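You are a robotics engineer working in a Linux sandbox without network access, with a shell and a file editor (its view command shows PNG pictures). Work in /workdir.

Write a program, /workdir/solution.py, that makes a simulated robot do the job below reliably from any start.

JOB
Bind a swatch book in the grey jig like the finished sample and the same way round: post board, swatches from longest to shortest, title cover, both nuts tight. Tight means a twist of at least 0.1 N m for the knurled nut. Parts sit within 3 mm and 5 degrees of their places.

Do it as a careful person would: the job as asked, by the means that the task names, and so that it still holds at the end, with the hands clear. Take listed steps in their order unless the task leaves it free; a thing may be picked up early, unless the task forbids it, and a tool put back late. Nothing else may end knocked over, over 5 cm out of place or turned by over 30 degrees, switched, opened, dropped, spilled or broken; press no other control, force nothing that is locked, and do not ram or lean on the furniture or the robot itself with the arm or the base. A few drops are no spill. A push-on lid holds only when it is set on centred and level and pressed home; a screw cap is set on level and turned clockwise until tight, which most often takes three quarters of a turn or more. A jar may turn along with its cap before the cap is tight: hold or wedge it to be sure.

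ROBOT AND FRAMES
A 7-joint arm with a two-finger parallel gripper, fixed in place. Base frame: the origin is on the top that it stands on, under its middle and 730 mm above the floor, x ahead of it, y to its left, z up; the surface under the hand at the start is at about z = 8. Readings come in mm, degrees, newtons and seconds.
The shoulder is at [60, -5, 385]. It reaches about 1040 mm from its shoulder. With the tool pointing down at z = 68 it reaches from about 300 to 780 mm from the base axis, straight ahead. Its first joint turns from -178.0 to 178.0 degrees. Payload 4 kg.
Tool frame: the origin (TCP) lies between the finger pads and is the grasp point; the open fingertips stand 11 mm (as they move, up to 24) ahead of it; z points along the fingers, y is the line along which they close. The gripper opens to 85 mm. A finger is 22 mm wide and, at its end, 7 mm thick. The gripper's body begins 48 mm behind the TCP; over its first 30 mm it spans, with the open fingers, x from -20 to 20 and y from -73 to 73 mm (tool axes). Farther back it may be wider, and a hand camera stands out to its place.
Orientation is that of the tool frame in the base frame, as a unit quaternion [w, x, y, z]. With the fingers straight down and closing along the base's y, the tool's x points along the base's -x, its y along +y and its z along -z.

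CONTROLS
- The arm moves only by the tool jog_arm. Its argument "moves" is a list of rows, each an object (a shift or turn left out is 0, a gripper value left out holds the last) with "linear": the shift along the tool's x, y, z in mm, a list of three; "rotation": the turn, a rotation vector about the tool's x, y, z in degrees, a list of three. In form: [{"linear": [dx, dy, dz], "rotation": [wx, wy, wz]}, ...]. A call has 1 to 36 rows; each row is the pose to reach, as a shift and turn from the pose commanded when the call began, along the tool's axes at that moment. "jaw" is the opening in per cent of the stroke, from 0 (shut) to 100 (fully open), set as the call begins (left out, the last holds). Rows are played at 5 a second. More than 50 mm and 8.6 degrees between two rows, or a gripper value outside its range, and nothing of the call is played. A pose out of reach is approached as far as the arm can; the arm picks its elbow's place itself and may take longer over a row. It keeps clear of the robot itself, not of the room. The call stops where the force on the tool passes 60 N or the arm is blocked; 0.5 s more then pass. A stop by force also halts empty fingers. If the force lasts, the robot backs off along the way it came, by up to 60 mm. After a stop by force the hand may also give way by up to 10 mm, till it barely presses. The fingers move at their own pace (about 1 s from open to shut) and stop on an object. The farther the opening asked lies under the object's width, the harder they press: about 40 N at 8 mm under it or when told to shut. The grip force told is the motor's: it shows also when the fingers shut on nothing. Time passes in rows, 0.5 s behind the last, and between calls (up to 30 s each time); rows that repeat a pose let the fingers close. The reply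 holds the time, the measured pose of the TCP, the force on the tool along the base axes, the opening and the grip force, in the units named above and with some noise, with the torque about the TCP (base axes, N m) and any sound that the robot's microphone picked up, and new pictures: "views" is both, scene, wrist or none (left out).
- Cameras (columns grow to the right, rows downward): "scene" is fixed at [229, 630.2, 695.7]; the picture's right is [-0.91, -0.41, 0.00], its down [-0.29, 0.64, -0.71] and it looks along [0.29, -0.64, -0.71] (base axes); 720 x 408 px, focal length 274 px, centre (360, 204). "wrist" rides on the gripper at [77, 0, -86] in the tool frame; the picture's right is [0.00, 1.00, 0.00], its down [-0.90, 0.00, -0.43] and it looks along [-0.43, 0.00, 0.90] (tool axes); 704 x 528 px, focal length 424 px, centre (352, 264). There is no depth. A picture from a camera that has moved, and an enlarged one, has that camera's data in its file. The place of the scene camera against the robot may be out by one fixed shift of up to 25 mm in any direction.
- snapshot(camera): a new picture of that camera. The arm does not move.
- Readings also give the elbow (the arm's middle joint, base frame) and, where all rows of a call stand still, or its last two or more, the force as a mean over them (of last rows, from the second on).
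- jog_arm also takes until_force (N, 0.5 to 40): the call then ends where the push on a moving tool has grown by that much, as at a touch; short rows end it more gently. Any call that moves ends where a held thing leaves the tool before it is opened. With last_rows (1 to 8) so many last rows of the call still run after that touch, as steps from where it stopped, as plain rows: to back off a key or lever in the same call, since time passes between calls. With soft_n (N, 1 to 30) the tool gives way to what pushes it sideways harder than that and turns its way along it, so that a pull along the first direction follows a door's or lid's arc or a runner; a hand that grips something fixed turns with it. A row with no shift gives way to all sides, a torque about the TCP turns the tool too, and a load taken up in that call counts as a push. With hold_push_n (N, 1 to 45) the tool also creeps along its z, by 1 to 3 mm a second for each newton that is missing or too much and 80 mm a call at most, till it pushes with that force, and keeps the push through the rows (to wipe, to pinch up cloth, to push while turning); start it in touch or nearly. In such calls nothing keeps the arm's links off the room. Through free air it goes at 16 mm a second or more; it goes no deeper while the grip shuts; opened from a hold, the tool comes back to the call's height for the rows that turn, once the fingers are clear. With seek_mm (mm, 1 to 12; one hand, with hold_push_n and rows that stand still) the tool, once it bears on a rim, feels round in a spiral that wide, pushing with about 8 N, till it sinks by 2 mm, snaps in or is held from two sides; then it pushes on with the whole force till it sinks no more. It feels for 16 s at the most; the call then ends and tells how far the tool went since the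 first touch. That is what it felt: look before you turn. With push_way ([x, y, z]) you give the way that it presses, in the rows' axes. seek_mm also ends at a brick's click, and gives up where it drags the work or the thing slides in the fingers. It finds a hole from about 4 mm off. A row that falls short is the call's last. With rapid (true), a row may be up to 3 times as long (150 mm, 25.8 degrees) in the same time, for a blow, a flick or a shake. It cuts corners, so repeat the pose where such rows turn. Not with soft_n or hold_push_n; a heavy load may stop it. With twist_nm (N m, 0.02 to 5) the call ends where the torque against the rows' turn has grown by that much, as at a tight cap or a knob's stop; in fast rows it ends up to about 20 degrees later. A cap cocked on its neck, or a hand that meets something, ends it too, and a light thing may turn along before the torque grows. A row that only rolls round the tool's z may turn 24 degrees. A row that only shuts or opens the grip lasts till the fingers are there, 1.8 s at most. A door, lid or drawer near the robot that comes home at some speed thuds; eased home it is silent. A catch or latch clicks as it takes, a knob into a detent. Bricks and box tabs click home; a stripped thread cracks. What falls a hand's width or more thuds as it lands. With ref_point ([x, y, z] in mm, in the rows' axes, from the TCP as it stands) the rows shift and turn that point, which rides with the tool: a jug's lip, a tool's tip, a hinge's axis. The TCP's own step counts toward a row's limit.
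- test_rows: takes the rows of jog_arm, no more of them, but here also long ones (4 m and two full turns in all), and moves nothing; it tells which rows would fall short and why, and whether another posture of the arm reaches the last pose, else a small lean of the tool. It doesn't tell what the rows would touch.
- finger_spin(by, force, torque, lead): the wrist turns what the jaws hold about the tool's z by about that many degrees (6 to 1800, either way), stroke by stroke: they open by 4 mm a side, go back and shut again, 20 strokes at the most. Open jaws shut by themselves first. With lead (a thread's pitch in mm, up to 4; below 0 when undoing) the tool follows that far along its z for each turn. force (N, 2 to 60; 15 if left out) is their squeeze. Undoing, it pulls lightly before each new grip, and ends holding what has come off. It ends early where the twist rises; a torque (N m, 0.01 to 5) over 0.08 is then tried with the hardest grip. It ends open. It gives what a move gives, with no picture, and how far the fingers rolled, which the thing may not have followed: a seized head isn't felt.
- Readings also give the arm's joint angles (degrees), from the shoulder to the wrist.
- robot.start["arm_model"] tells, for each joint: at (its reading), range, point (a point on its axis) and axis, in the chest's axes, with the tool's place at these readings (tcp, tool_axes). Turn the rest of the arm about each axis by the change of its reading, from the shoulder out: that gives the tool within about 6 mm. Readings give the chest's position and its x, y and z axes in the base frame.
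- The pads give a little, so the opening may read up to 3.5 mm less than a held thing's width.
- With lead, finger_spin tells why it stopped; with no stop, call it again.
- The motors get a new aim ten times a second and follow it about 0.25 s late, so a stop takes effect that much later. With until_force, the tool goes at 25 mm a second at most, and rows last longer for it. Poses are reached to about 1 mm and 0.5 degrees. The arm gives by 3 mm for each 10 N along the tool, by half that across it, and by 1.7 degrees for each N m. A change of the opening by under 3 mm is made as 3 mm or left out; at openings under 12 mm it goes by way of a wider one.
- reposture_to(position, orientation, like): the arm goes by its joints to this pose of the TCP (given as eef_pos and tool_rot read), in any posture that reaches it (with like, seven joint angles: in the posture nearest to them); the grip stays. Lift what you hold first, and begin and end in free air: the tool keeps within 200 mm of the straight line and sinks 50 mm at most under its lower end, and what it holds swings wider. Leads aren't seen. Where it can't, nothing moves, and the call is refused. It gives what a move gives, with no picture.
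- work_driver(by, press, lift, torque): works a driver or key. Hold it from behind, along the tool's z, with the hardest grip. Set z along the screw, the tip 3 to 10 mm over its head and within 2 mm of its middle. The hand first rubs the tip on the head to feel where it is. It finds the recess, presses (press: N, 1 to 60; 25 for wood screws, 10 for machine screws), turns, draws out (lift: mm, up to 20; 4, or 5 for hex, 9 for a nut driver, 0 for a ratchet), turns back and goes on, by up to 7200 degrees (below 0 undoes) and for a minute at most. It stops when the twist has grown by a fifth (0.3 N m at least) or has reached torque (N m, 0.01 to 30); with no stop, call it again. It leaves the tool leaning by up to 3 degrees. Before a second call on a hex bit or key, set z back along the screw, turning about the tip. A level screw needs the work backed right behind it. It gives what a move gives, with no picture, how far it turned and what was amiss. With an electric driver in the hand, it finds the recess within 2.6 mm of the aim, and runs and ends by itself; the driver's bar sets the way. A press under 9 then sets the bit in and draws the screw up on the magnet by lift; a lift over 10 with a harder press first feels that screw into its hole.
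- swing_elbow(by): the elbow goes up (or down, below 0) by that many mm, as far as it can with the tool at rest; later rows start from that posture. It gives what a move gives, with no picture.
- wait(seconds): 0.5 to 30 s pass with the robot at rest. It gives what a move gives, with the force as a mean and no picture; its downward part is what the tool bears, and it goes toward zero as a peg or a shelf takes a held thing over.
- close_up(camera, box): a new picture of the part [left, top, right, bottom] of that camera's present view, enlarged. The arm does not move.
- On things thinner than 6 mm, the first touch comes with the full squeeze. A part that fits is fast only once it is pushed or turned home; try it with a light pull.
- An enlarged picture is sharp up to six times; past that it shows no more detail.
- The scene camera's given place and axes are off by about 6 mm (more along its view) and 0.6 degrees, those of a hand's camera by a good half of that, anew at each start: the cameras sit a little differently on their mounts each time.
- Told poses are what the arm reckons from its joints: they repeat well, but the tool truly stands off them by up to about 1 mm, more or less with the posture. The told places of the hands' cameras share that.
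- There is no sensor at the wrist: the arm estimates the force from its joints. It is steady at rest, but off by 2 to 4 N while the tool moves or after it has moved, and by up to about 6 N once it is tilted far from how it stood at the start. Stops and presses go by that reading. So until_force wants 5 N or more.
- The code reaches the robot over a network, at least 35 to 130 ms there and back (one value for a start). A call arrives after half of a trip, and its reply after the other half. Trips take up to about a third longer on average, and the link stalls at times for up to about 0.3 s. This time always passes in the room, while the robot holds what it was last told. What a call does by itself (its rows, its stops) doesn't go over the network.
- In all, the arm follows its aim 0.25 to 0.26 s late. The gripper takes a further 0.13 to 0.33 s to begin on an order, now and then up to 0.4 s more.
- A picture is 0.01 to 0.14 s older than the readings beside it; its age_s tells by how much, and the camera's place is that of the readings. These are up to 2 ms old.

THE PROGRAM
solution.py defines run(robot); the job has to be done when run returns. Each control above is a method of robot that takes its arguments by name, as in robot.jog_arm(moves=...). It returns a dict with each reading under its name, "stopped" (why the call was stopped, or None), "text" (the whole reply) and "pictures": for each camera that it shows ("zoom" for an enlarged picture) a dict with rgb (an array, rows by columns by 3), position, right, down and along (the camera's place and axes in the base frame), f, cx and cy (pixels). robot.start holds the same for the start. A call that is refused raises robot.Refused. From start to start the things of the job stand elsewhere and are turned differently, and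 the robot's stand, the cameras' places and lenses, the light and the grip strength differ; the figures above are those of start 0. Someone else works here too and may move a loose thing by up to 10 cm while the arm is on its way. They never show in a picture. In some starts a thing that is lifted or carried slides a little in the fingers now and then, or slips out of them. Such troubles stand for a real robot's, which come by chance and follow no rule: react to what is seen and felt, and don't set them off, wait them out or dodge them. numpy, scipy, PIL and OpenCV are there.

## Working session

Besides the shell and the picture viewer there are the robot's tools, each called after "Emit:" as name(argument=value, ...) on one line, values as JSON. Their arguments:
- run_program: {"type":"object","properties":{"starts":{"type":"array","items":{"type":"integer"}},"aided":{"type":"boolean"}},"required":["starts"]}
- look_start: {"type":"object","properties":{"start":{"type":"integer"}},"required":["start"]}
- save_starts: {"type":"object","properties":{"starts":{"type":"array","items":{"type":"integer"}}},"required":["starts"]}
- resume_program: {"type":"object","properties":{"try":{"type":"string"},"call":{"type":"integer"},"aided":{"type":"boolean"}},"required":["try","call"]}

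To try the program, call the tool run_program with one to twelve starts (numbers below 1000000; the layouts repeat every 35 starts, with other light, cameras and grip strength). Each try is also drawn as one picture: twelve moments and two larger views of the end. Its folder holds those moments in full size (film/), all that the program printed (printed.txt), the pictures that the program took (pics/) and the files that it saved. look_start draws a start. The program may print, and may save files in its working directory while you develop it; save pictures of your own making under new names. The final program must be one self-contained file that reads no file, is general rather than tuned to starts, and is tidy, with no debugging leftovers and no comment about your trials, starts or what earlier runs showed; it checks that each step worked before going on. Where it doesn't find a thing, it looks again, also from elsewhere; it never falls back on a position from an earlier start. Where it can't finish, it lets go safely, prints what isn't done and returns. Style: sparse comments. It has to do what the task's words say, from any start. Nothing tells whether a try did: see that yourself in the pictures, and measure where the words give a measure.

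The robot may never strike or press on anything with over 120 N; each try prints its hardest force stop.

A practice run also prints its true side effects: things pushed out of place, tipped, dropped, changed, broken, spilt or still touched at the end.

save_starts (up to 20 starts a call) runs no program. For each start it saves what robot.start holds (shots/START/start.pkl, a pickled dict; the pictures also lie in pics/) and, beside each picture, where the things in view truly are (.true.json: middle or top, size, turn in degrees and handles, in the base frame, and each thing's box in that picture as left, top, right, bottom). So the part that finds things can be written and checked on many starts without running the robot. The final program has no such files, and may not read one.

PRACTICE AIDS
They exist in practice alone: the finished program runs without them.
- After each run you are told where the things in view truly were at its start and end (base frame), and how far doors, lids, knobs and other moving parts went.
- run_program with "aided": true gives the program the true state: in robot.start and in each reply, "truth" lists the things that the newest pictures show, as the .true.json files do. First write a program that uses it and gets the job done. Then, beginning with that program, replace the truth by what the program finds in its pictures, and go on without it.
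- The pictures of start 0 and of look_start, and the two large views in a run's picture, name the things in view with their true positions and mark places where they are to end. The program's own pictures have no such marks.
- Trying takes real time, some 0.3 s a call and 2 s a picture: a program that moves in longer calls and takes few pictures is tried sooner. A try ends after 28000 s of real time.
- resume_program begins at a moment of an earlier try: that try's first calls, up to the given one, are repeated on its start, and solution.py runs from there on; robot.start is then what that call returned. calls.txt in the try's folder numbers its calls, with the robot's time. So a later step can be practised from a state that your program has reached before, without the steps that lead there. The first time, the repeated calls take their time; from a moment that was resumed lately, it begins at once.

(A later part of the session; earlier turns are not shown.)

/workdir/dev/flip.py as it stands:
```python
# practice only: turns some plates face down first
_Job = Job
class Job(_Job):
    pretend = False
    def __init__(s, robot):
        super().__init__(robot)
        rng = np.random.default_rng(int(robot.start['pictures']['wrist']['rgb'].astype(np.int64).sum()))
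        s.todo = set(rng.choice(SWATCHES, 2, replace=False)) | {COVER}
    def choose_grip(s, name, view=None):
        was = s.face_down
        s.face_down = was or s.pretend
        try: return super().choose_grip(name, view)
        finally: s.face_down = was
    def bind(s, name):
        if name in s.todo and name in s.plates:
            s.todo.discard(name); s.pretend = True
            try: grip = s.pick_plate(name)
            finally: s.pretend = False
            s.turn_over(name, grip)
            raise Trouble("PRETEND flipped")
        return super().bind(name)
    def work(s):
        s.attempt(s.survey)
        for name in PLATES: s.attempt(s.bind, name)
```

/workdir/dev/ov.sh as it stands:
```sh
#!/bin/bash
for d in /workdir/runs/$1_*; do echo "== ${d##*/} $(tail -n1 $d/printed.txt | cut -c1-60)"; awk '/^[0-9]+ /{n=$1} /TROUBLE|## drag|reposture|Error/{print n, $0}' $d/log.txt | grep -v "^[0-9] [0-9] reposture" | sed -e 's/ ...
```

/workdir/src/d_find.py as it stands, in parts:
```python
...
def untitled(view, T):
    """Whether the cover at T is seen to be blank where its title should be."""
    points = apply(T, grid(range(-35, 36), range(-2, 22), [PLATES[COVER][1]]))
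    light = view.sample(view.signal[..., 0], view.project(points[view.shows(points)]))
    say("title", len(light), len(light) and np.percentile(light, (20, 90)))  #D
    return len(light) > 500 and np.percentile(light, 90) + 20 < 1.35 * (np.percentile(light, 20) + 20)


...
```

Emit:
run_program(starts=[49,33,56,57,45,41], aided=true)

```text
start 49: the program ran to its end; ended at 556 s after 246 calls; force stops 0; side effects: none; picture: runs/021_start49/film.png
truly, at the start (base frame, mm): post board middle [448.0, -40.0, 31.0], turned -161.0 degrees; paper swatch middle [265.0, -208.0, 10.0], turned 179.0 degrees; paper swatch middle [710.0, -46.0, 10.0], turned -178.0 degrees; paper swatch middle [267.0, -40.0, 10.0], turned 179.0 degrees; paper swatch middle [715.0, -214.0, 10.0], turned -178.0 degrees; paper swatch middle [264.0, -292.0, 10.0], turned 179.0 degrees; paper swatch middle [707.0, 38.0, 10.0], turned -178.0 degrees; paper swatch middle [712.0, -130.0, 10.0], turned -178.0 degrees; title cover middle [266.0, -124.0, 10.0], turned 179.0 degrees; knurled nut middle [429.0, 62.0, 6.0], turned 28.0 degrees; knurled nut middle [583.0, 58.0, 6.0], turned -164.0 degrees; finished sample middle [630.0, -338.0, 37.0], turned 178.0 degrees; slat rest middle [502.0, -18.0, 4.0], turned -176.0 degrees; slat rest middle [711.0, -88.0, 4.0], turned -178.0 degrees; slat rest middle [266.0, -166.0, 4.0], turned 179.0 degrees; second left window handle middle [285.0, -529.0, 447.0], turned to 0.0 degrees (shut 0.0, open 90.0)
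truly, at the end (base frame, mm): post board middle [530.0, -160.0, 31.0], turned 180.0 degrees; paper swatch middle [535.0, -160.0, 13.0], turned -180.0 degrees; paper swatch middle [540.0, -160.0, 18.0], turned -180.0 degrees; paper swatch middle [544.0, -159.0, 22.0], turned 180.0 degrees; paper swatch middle [549.0, -159.0, 26.0], turned 180.0 degrees; paper swatch middle [555.0, -160.0, 31.0], turned 180.0 degrees; paper swatch middle [560.0, -159.0, 35.0], turned 180.0 degrees; paper swatch middle [564.0, -160.0, 40.0], turned 179.0 degrees; title cover middle [470.0, -272.0, 2.0], turned -91.0 degrees; knurled nut middle [429.0, 62.0, 6.0], turned 28.0 degrees; knurled nut middle [583.0, 58.0, 6.0], turned -164.0 degrees; finished sample middle [630.0, -338.0, 37.0], turned 178.0 degrees; slat rest middle [503.0, -18.0, 4.0], turned -176.0 degrees; slat rest middle [265.0, -167.0, 4.0], turned 180.0 degrees; slat rest middle [711.0, -88.0, 4.0], turned -178.0 degrees
truly, parts that move: second left window handle turns from 0 (shut) to 90 (open) degrees: 0 at the start, 0 to 0 on the way, 0 at the end
it_plate(name, pose, view, ASKEW if name == BOARD else LYING, ASKEW, (), self.face_down)
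  File "solution.py", line 727, in refit_plate
    best = PlateFit(name, guess, [view], firm, 1.5, solids, face_down)
  File "solution.py", line 722, in __init__
    if self.quality > 0.3: note("plate", name, "BACK" * face_down, show(self.pose), round(self.quality, 2), [round(self.score(t), 2) for t in ("head", "tail", "left", "right", "hole", "post")], round(colour, 2))  #D
                                               ~~~~~~~^~~~~~~~~~~
TypeError: can't multiply sequence by non-int of type 'numpy.bool'

start 33: the program ran to its end; ended at 710 s after 267 calls; force stops 0; side effects: none; picture: runs/021_start33/film.png
truly, at the start (base frame, mm): post board middle [519.0, -154.0, 31.0], turned -106.0 degrees; paper swatch middle [274.0, -201.0, 10.0], turned -171.0 degrees; paper swatch middle [730.0, -43.0, 10.0], turned 173.0 degrees; paper swatch middle [247.0, -35.0, 10.0], turned -171.0 degrees; paper swatch middle [711.0, -210.0, 10.0], turned 173.0 degrees; paper swatch middle [288.0, -284.0, 10.0], turned -171.0 degrees; paper swatch middle [739.0, 40.0, 10.0], turned 173.0 degrees; paper swatch middle [720.0, -127.0, 10.0], turned 173.0 degrees; title cover middle [261.0, -118.0, 10.0], turned -171.0 degrees; knurled nut middle [827.0, -154.0, 6.0], turned 32.0 degrees; knurled nut middle [424.0, -207.0, 6.0], turned -146.0 degrees; finished sample middle [515.0, -328.0, 37.0], turned -177.0 degrees; slat rest middle [530.0, 20.0, 4.0], turned -180.0 degrees; slat rest middle [725.0, -85.0, 4.0], turned 173.0 degrees; slat rest middle [267.0, -160.0, 4.0], turned -171.0 degrees
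truly, at the end (base frame, mm): post board middle [530.0, -160.0, 31.0], turned 180.0 degrees; paper swatch middle [535.0, -160.0, 13.0], turned 180.0 degrees; paper swatch middle [541.0, -161.0, 18.0], turned 180.0 degrees; paper swatch middle [546.0, -161.0, 22.0], turned 180.0 degrees; paper swatch middle [550.0, -160.0, 26.0], turned -180.0 degrees; paper swatch middle [556.0, -160.0, 31.0], turned 180.0 degrees; paper swatch middle [561.0, -161.0, 35.0], turned 180.0 degrees; paper swatch middle [565.0, -160.0, 40.0], turned 180.0 degrees; title cover middle [630.0, -70.0, 2.0], turned -7.0 degrees; knurled nut middle [424.0, -207.0, 6.0], turned -146.0 degrees; slat rest middle [530.0, 20.0, 4.0], turned -180.0 degrees; slat rest middle [725.0, -85.0, 4.0], turned 173.0 degrees; finished sample middle [515.0, -328.0, 37.0], turned -177.0 degrees; slat rest middle [267.0, -160.0, 4.0], turned -171.0 degrees
it_plate(name, pose, view, ASKEW if name == BOARD else LYING, ASKEW, (), self.face_down)
  File "solution.py", line 727, in refit_plate
    best = PlateFit(name, guess, [view], firm, 1.5, solids, face_down)
  File "solution.py", line 722, in __init__
    if self.quality > 0.3: note("plate", name, "BACK" * face_down, show(self.pose), round(self.quality, 2), [round(self.score(t), 2) for t in ("head", "tail", "left", "right", "hole", "post")], round(colour, 2))  #D
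                                               ~~~~~~~^~~~~~~~~~~
TypeError: can't multiply sequence by non-int of type 'numpy.bool'

start 56: the program ran to its end; ended at 594 s after 254 calls; force stops 0; side effects: none; picture: runs/021_start56/film.png
truly, at the start (base frame, mm): post board middle [599.0, 199.0, 31.0], turned -119.0 degrees; paper swatch middle [309.0, 77.0, 10.0], turned 165.0 degrees; paper swatch middle [753.0, 136.0, 10.0], turned 176.0 degrees; paper swatch middle [352.0, 240.0, 10.0], turned 165.0 degrees; paper swatch middle [740.0, -31.0, 10.0], turned 176.0 degrees; paper swatch middle [287.0, -4.0, 10.0], turned 165.0 degrees; paper swatch middle [759.0, 220.0, 10.0], turned 176.0 degrees; paper swatch middle [747.0, 52.0, 10.0], turned 176.0 degrees; title cover middle [330.0, 159.0, 10.0], turned 165.0 degrees; knurled nut middle [408.0, -159.0, 6.0], turned -46.0 degrees; knurled nut middle [604.0, 104.0, 6.0], turned 127.0 degrees; finished sample middle [546.0, -104.0, 37.0], turned -156.0 degrees; second left window handle middle [285.0, -329.0, 447.0], turned to 0.0 degrees (shut 0.0, open 90.0); second left window sash middle [539.0, -403.0, 585.0], turned to 0.0 degrees (shut 0.0, open 80.0)
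truly, at the end (base frame, mm): post board middle [530.0, 40.0, 31.0], turned -180.0 degrees; paper swatch middle [535.0, 40.0, 13.0], turned 180.0 degrees; paper swatch middle [541.0, 41.0, 18.0], turned -180.0 degrees; paper swatch middle [546.0, 41.0, 22.0], turned 180.0 degrees; paper swatch middle [551.0, 40.0, 26.0], turned 180.0 degrees; paper swatch middle [556.0, 40.0, 31.0], turned -180.0 degrees; paper swatch middle [561.0, 41.0, 35.0], turned -180.0 degrees; paper swatch middle [566.0, 40.0, 40.0], turned -180.0 degrees; title cover middle [429.0, 150.0, 2.0], turned -72.0 degrees; knurled nut middle [408.0, -159.0, 6.0], turned -46.0 degrees; knurled nut middle [604.0, 104.0, 6.0], turned 127.0 degrees; slat rest middle [529.0, 220.0, 4.0], turned 180.0 degrees; slat rest middle [319.0, 117.0, 4.0], turned 165.0 degrees; finished sample middle [546.0, -104.0, 37.0], turned -156.0 degrees; slat rest middle [757.0, 93.0, 4.0], turned 174.0 degrees
truly, parts that move: second left window handle turns from 0 (shut) to 90 (open) degrees: 0 at the start, 0 to 0 on the way, 0 at the end; second left window sash turns from 0 (shut) to 80 (open) degrees: 0 at the start, 0 to 0 on the way, 0 at the end
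it_plate(name, pose, view, ASKEW if name == BOARD else LYING, ASKEW, (), self.face_down)
  File "solution.py", line 727, in refit_plate
    best = PlateFit(name, guess, [view], firm, 1.5, solids, face_down)
  File "solution.py", line 722, in __init__
    if self.quality > 0.3: note("plate", name, "BACK" * face_down, show(self.pose), round(self.quality, 2), [round(self.score(t), 2) for t in ("head", "tail", "left", "right", "hole", "post")], round(colour, 2))  #D
                                               ~~~~~~~^~~~~~~~~~~
TypeError: can't multiply sequence by non-int of type 'numpy.bool'

start 57: the program ran to its end; ended at 580 s after 256 calls; force stops 0; side effects: none; picture: runs/021_start57/film.png
truly, at the start (base frame, mm): post board middle [543.0, 329.0, 31.0], turned -156.0 degrees; paper swatch middle [312.0, 150.0, 10.0], turned -177.0 degrees; paper swatch middle [738.0, 209.0, 10.0], turned -164.0 degrees; paper swatch middle [304.0, 318.0, 10.0], turned -177.0 degrees; paper swatch middle [783.0, 47.0, 10.0], turned -164.0 degrees; paper swatch middle [316.0, 66.0, 10.0], turned -177.0 degrees; paper swatch middle [715.0, 290.0, 10.0], turned -164.0 degrees; paper swatch middle [760.0, 128.0, 10.0], turned -164.0 degrees; title cover middle [308.0, 234.0, 10.0], turned -177.0 degrees; knurled nut middle [611.0, 78.0, 6.0], turned 84.0 degrees; knurled nut middle [597.0, 227.0, 6.0], turned 176.0 degrees; second left window sash middle [539.0, -303.0, 585.0], turned to 0.0 degrees (shut 0.0, open 80.0); finished sample middle [511.0, 4.0, 37.0], turned -178.0 degrees
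truly, at the end (base frame, mm): post board middle [530.0, 140.0, 31.0], turned 180.0 degrees; paper swatch middle [535.0, 140.0, 13.0], turned -180.0 degrees; paper swatch middle [540.0, 140.0, 18.0], turned -180.0 degrees; paper swatch middle [546.0, 140.0, 22.0], turned 180.0 degrees; paper swatch middle [551.0, 140.0, 26.0], turned 180.0 degrees; paper swatch middle [556.0, 140.0, 31.0], turned 180.0 degrees; paper swatch middle [560.0, 140.0, 35.0], turned 179.0 degrees; paper swatch middle [566.0, 139.0, 40.0], turned 180.0 degrees; title cover middle [459.0, 240.0, 2.0], turned -13.0 degrees; knurled nut middle [597.0, 227.0, 6.0], turned 176.0 degrees; slat rest middle [507.0, 316.0, 4.0], turned -174.0 degrees; slat rest middle [309.0, 192.0, 4.0], turned -177.0 degrees; finished sample middle [511.0, 4.0, 37.0], turned -178.0 degrees; slat rest middle [749.0, 168.0, 4.0], turned -164.0 degrees
truly, parts that move: second left window sash turns from 0 (shut) to 80 (open) degrees: 0 at the start, 0 to 0 on the way, 0 at the end
it_plate(name, pose, view, ASKEW if name == BOARD else LYING, ASKEW, (), self.face_down)
  File "solution.py", line 727, in refit_plate
    best = PlateFit(name, guess, [view], firm, 1.5, solids, face_down)
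  File "solution.py", line 722, in __init__
    if self.quality > 0.3: note("plate", name, "BACK" * face_down, show(self.pose), round(self.quality, 2), [round(self.score(t), 2) for t in ("head", "tail", "left", "right", "hole", "post")], round(colour, 2))  #D
                                               ~~~~~~~^~~~~~~~~~~
TypeError: can't multiply sequence by non-int of type 'numpy.bool'

start 45: the program ran to its end; ended at 445 s after 228 calls; force stops 0; side effects: none; picture: runs/021_start45/film.png
truly, at the start (base frame, mm): post board middle [520.0, 281.0, 31.0], turned -172.0 degrees; paper swatch middle [271.0, 141.0, 10.0], turned 159.0 degrees; paper swatch middle [736.0, 194.0, 10.0], turned -177.0 degrees; paper swatch middle [331.0, 298.0, 10.0], turned 159.0 degrees; paper swatch middle [745.0, 26.0, 10.0], turned -177.0 degrees; paper swatch middle [241.0, 63.0, 10.0], turned 159.0 degrees; paper swatch middle [732.0, 278.0, 10.0], turned -177.0 degrees; paper swatch middle [741.0, 110.0, 10.0], turned -177.0 degrees; title cover middle [301.0, 220.0, 10.0], turned 159.0 degrees; knurled nut middle [495.0, 204.0, 6.0], turned 2.0 degrees; knurled nut middle [435.0, 85.0, 6.0], turned 93.0 degrees; finished sample middle [526.0, -40.0, 37.0], turned -175.0 degrees; second left window handle middle [285.0, -229.0, 447.0], turned to 0.0 degrees (shut 0.0, open 90.0); slat rest middle [508.0, 294.0, 4.0], turned -161.0 degrees; slat rest middle [739.0, 152.0, 4.0], turned -177.0 degrees; slat rest middle [286.0, 180.0, 4.0], turned 159.0 degrees
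truly, at the end (base frame, mm): post board middle [530.0, 140.0, 31.0], turned -180.0 degrees; paper swatch middle [535.0, 140.0, 13.0], turned 180.0 degrees; paper swatch middle [541.0, 140.0, 18.0], turned 180.0 degrees; paper swatch middle [546.0, 141.0, 22.0], turned 180.0 degrees; paper swatch middle [551.0, 140.0, 26.0], turned 180.0 degrees; paper swatch middle [556.0, 141.0, 31.0], turned 179.0 degrees; paper swatch middle [561.0, 140.0, 35.0], turned 180.0 degrees; paper swatch middle [566.0, 140.0, 40.0], turned 180.0 degrees; title cover middle [616.0, 247.0, 6.0], turned -33.0 degrees; knurled nut middle [495.0, 204.0, 6.0], turned 2.0 degrees; knurled nut middle [435.0, 85.0, 6.0], turned 93.0 degrees; slat rest middle [508.0, 294.0, 4.0], turned -160.0 degrees; slat rest middle [739.0, 152.0, 4.0], turned -177.0 degrees; slat rest middle [286.0, 180.0, 4.0], turned 159.0 degrees; finished sample middle [526.0, -40.0, 37.0], turned -175.0 degrees
truly, parts that move: second left window handle turns from 0 (shut) to 90 (open) degrees: 0 at the start, 0 to 0 on the way, 0 at the end; second left window sash turns from 0 (shut) to 80 (open) degrees: 0 at the start, 0 to 0 on the way, 0 at the end
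it_plate(name, pose, view, ASKEW if name == BOARD else LYING, ASKEW, (), self.face_down)
  File "solution.py", line 727, in refit_plate
    best = PlateFit(name, guess, [view], firm, 1.5, solids, face_down)
  File "solution.py", line 722, in __init__
    if self.quality > 0.3: note("plate", name, "BACK" * face_down, show(self.pose), round(self.quality, 2), [round(self.score(t), 2) for t in ("head", "tail", "left", "right", "hole", "post")], round(colour, 2))  #D
                                               ~~~~~~~^~~~~~~~~~~
TypeError: can't multiply sequence by non-int of type 'numpy.bool'

start 41: the program ran to its end; ended at 518 s after 243 calls; force stops 0; side effects: none; picture: runs/021_start41/film.png
truly, at the start (base frame, mm): post board middle [606.0, 171.0, 30.0], turned 114.0 degrees; paper swatch middle [313.0, 70.0, 10.0], turned 170.0 degrees; paper swatch middle [783.0, 103.0, 10.0], turned -179.0 degrees; paper swatch middle [341.0, 235.0, 10.0], turned 170.0 degrees; paper swatch middle [788.0, -65.0, 10.0], turned -179.0 degrees; paper swatch middle [298.0, -13.0, 10.0], turned 170.0 degrees; paper swatch middle [781.0, 187.0, 10.0], turned -179.0 degrees; paper swatch middle [786.0, 19.0, 10.0], turned -179.0 degrees; title cover middle [327.0, 153.0, 10.0], turned 170.0 degrees; knurled nut middle [583.0, -34.0, 6.0], turned 53.0 degrees; knurled nut middle [473.0, 137.0, 6.0], turned -115.0 degrees; slat rest middle [530.0, 220.0, 4.0], turned 180.0 degrees; slat rest middle [320.0, 111.0, 4.0], turned 170.0 degrees; finished sample middle [508.0, -135.0, 37.0], turned 176.0 degrees; slat rest middle [784.0, 61.0, 4.0], turned -179.0 degrees
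truly, at the end (base frame, mm): post board middle [530.0, 40.0, 31.0], turned 180.0 degrees; paper swatch middle [535.0, 40.0, 13.0], turned 180.0 degrees; paper swatch middle [540.0, 40.0, 18.0], turned 180.0 degrees; paper swatch middle [545.0, 39.0, 22.0], turned 180.0 degrees; paper swatch middle [550.0, 40.0, 26.0], turned 180.0 degrees; paper swatch middle [555.0, 40.0, 31.0], turned 180.0 degrees; paper swatch middle [561.0, 40.0, 35.0], turned 180.0 degrees; paper swatch middle [566.0, 40.0, 40.0], turned 179.0 degrees; title cover middle [670.0, 110.0, 2.0], turned -47.0 degrees; knurled nut middle [473.0, 137.0, 6.0], turned -115.0 degrees; slat rest middle [530.0, 220.0, 4.0], turned -179.0 degrees; slat rest middle [785.0, 61.0, 4.0], turned -179.0 degrees; finished sample middle [508.0, -135.0, 37.0], turned 176.0 degrees; slat rest middle [320.0, 111.0, 4.0], turned 170.0 degrees
it_plate(name, pose, view, ASKEW if name == BOARD else LYING, ASKEW, (), self.face_down)
  File "solution.py", line 727, in refit_plate
    best = PlateFit(name, guess, [view], firm, 1.5, solids, face_down)
  File "solution.py", line 722, in __init__
    if self.quality > 0.3: note("plate", name, "BACK" * face_down, show(self.pose), round(self.quality, 2), [round(self.score(t), 2) for t in ("head", "tail", "left", "right", "hole", "post")], round(colour, 2))  #D
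                                               ~~~~~~~^~~~~~~~~~~
TypeError: can't multiply sequence by non-int of type 'numpy.bool'
```

```bash
cd /workdir; sed -i 's/"BACK" \* face_down/"BACK" * int(face_down)/' src/d_find.py; dev/ov.sh 021 | sed 's/PRETEND flipped/P/g; s/the [a-z]* lay face down/FD/g'; grep -h "## foot\|## title" runs/021*/log.txt | sed 's/## //' | cut -c1-32 | tr '\n' ';'; grep -h "uf\|until_force': 25" runs/021*/log.txt | grep ": 25" | sed 's/.*F \[/[/; s/M \[[^]]*\]//; s/q \[/[/' | cut -c1-140
```

```text
== 021_start33 
159 pink P;176 pink FD;211 red P;228 red FD;262 title cover P;267 TypeError: cant multiply sequence by non-int of type numpy.bool;
== 021_start41 
37 purple P;56 purple FD;92 blue P;109 blue FD;238 title cover P;243 TypeError: cant multiply sequence by non-int of type numpy.bool;
== 021_start45 
50 blue SLIP 6:;79 green SLIP 6:;152 pink P;168 pink FD;223 title cover P;228 TypeError: cant multiply sequence by non-int of type numpy.bool;
== 021_start49 
77 green P;94 green FD;189 red P;207 red FD;241 title cover P;246 TypeError: cant multiply sequence by non-int of type numpy.bool;
== 021_start56 
77 green P;81 drag [ 12.5 -21.65 0. ];102 green FD;156 orange P;173 orange FD;248 title cover P;254 TypeError: cant multiply sequence by non-int of type numpy.bool;
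== 021_start57 
58 blue P;77 blue FD;173 pink P;189 pink FD;243 title cover P;247 drag [-21.65 -12.5 0. ];256 TypeError: cant multiply sequence by non-int of type numpy.bool;
title cover [ 260.07 -118.13    ;foot 6.428571428571431;foot 0.5;foot 0.75;foot 1.0000000000000284;foot -1.5631940186722204e-13;title 1704 [77.75 82.04];title cover [326.68 151.99   7.8;foot 0.7142857142857508;foot 6.428571428571445;foot 0.23809523809526922;foot 0.714285714285694;foot 0.4999999999999858;title 1704 [88.63 92.8 ];title cover [300.84 220.45   7.5;foot 0.2500000000000142;foot 1.250000000000071;foot 0.4761904761904532;title 1704 [101.53 107.53];title cover [ 266.64 -124.39    ;foot 1.428571428571388;foot -0.25;foot -0.2380952380952266;foot -0.25000000000004263;foot 0.7142857142857224;title 1704 [89.66 96.4 ];title cover [329.92 159.26   7.4;foot 8.571428571428584;foot 0.4761904761904816;foot 2.142857142857153;foot -1.1904761904761898;foot 1.9047619047619122;title 1704 [ 90.53 116.72];title cover [307.31 233.51   7.2;foot 8.749999999999943;foot -0.23809523809529765;foot 0.2380952380952408;foot 1.5;foot 0.2500000000000284;title 1704 [85.15 88.58];title 1704 [93.47 98.23];[0.7, -1.4, 2.6]  w 54.0 17.5 [-11, 63, 51, 121, -78, 61, 9] 
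[2.2, -0.9, 3.3]  w 54.0 17.2 [-52, 52, -10, 119, -23, 19, 141] 
[2.8, -1.2, 2.2]  w 54.0 17.5 [-12, 63, 48, 121, -79, 59, 10] 
[1.1, 0.2, 2.6]  w 54.0 16.7 [-17, 61, 3, 82, -30, 41, 114] 
[1.4, 0.9, 2.6]  w 54.0 18.0 [-4, 54, 4, 107, -63, 4, 62] 
[2.6, -0.7, 1.2]  w 54.0 21.3 [37, 53, 13, 106, 17, 11, -69] 
[3.7, -2.2, -0.3]  w 54.0 21.0 [6, 78, -58, 73, 80, 76, 45] 
[3.0, 1.4, 2.0]  w 54.0 17.8 [4, 79, -59, 72, 81, 76, 46] 
[3.3, 0.2, 0.9]  w 54.0 17.4 [4, 78, -58, 72, 81, 76, 46] 
[3.0, -0.6, 0.6]  w 54.0 18.7 [7, 66, -28, 81, 62, 47, -113] 
[-1.6, 3.4, -2.3]  w 54.0 20.0 [20, 67, 17, 68, -43, 54, -64] 
[-0.8, 2.3, 0.3]  w 54.0 19.7 [47, 57, 18, 99, -10, 15, -40] 
[-0.5, 0.8, 2.3]  w 53.6 18.8 [49, 62, 22, 86, -6, 29, -66] 
[0.8, 0.1, -0.2]  w 54.1 19.3 [5, 58, 34, 109, -39, 18, -41] 
[-1.2, 0.1, 0.1]  w 54.1 19.1 [-23, 65, -48, 117, 77, 60, -6] 
[-1.4, 0.1, -1.2]  w 54.1 19.1 [-78, 69, -52, 118, 66, 36, -122] 
[0.4, -0.3, 0.5]  w 54.1 19.3 [-51, 70, -53, 108, 92, 63, -144] 
[0.6, 1.8, 0.7]  w 54.1 19.7 [-51, 71, -54, 107, 92, 64, -143] 
[-0.4, 0.7, 0.9]  w 54.0 24.8 [40, 64, 19, 73, 0, 44, -92] 
[-2.0, 2.2, 2.2]  w 54.0 23.8 [9, 75, -50, 71, 74, 70, 48] 
[0.0, 0.9, 2.2]  w 54.0 24.5 [17, 51, 9, 120, 27, 18, -144] 
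[-2.1, 2.7, 1.3]  w 54.0 23.6 [24, 52, 18, 120, 3, 18, -120] 
[-0.9, 1.4, 2.5]  w 54.0 24.4 [54, 55, 20, 110, -2, 24, -111] 
[3.1, -3.0, 1.0]  w 54.0 23.4 [24, 52, 11, 109, -51, 34, -36] 
[2.9, -1.2, 2.1]  w 54.0 23.8 [66, 53, 20, 112, 0, 12, -77] 
[4.5, -1.1, 1.9]  w 54.0 24.1 [26, 66, -44, 102, 78, 58, 25] 
[4.4, -0.2, 0.6]  w 54.0 22.3 [51, 54, -1, 103, 37, 29, -126] 
[4.1, 0.3, 3.1]  w 54.0 23.5 [52, 54, 8, 112, 47, 14, -119] 
```

```bash
cd /workdir; sed -i 's/np.percentile(light, 90) + 20 < 1.35 \*/np.percentile(light, 90) + 20 < 1.45 */' src/d_find.py
sed -e "s/s.todo = set.*/s.todo = {COVER} if rng.random() < 0.4 else set()\n        if s.todo: s.arm.robot.done[(8, 0)] = 9/" -e '/def work/,$d' dev/flip.py > dev/flipc.py; sed -i "s/^FAULT = .*/FAULT = dict(plate=0.5, nut=0.8, per_part=1, per_nut=2, far=520, seed=5)/" dev/faults.py; python3 build.py dev/faults.py dev/flipc.py; cp -r src src_v3d
```

```text
2159 lines
```

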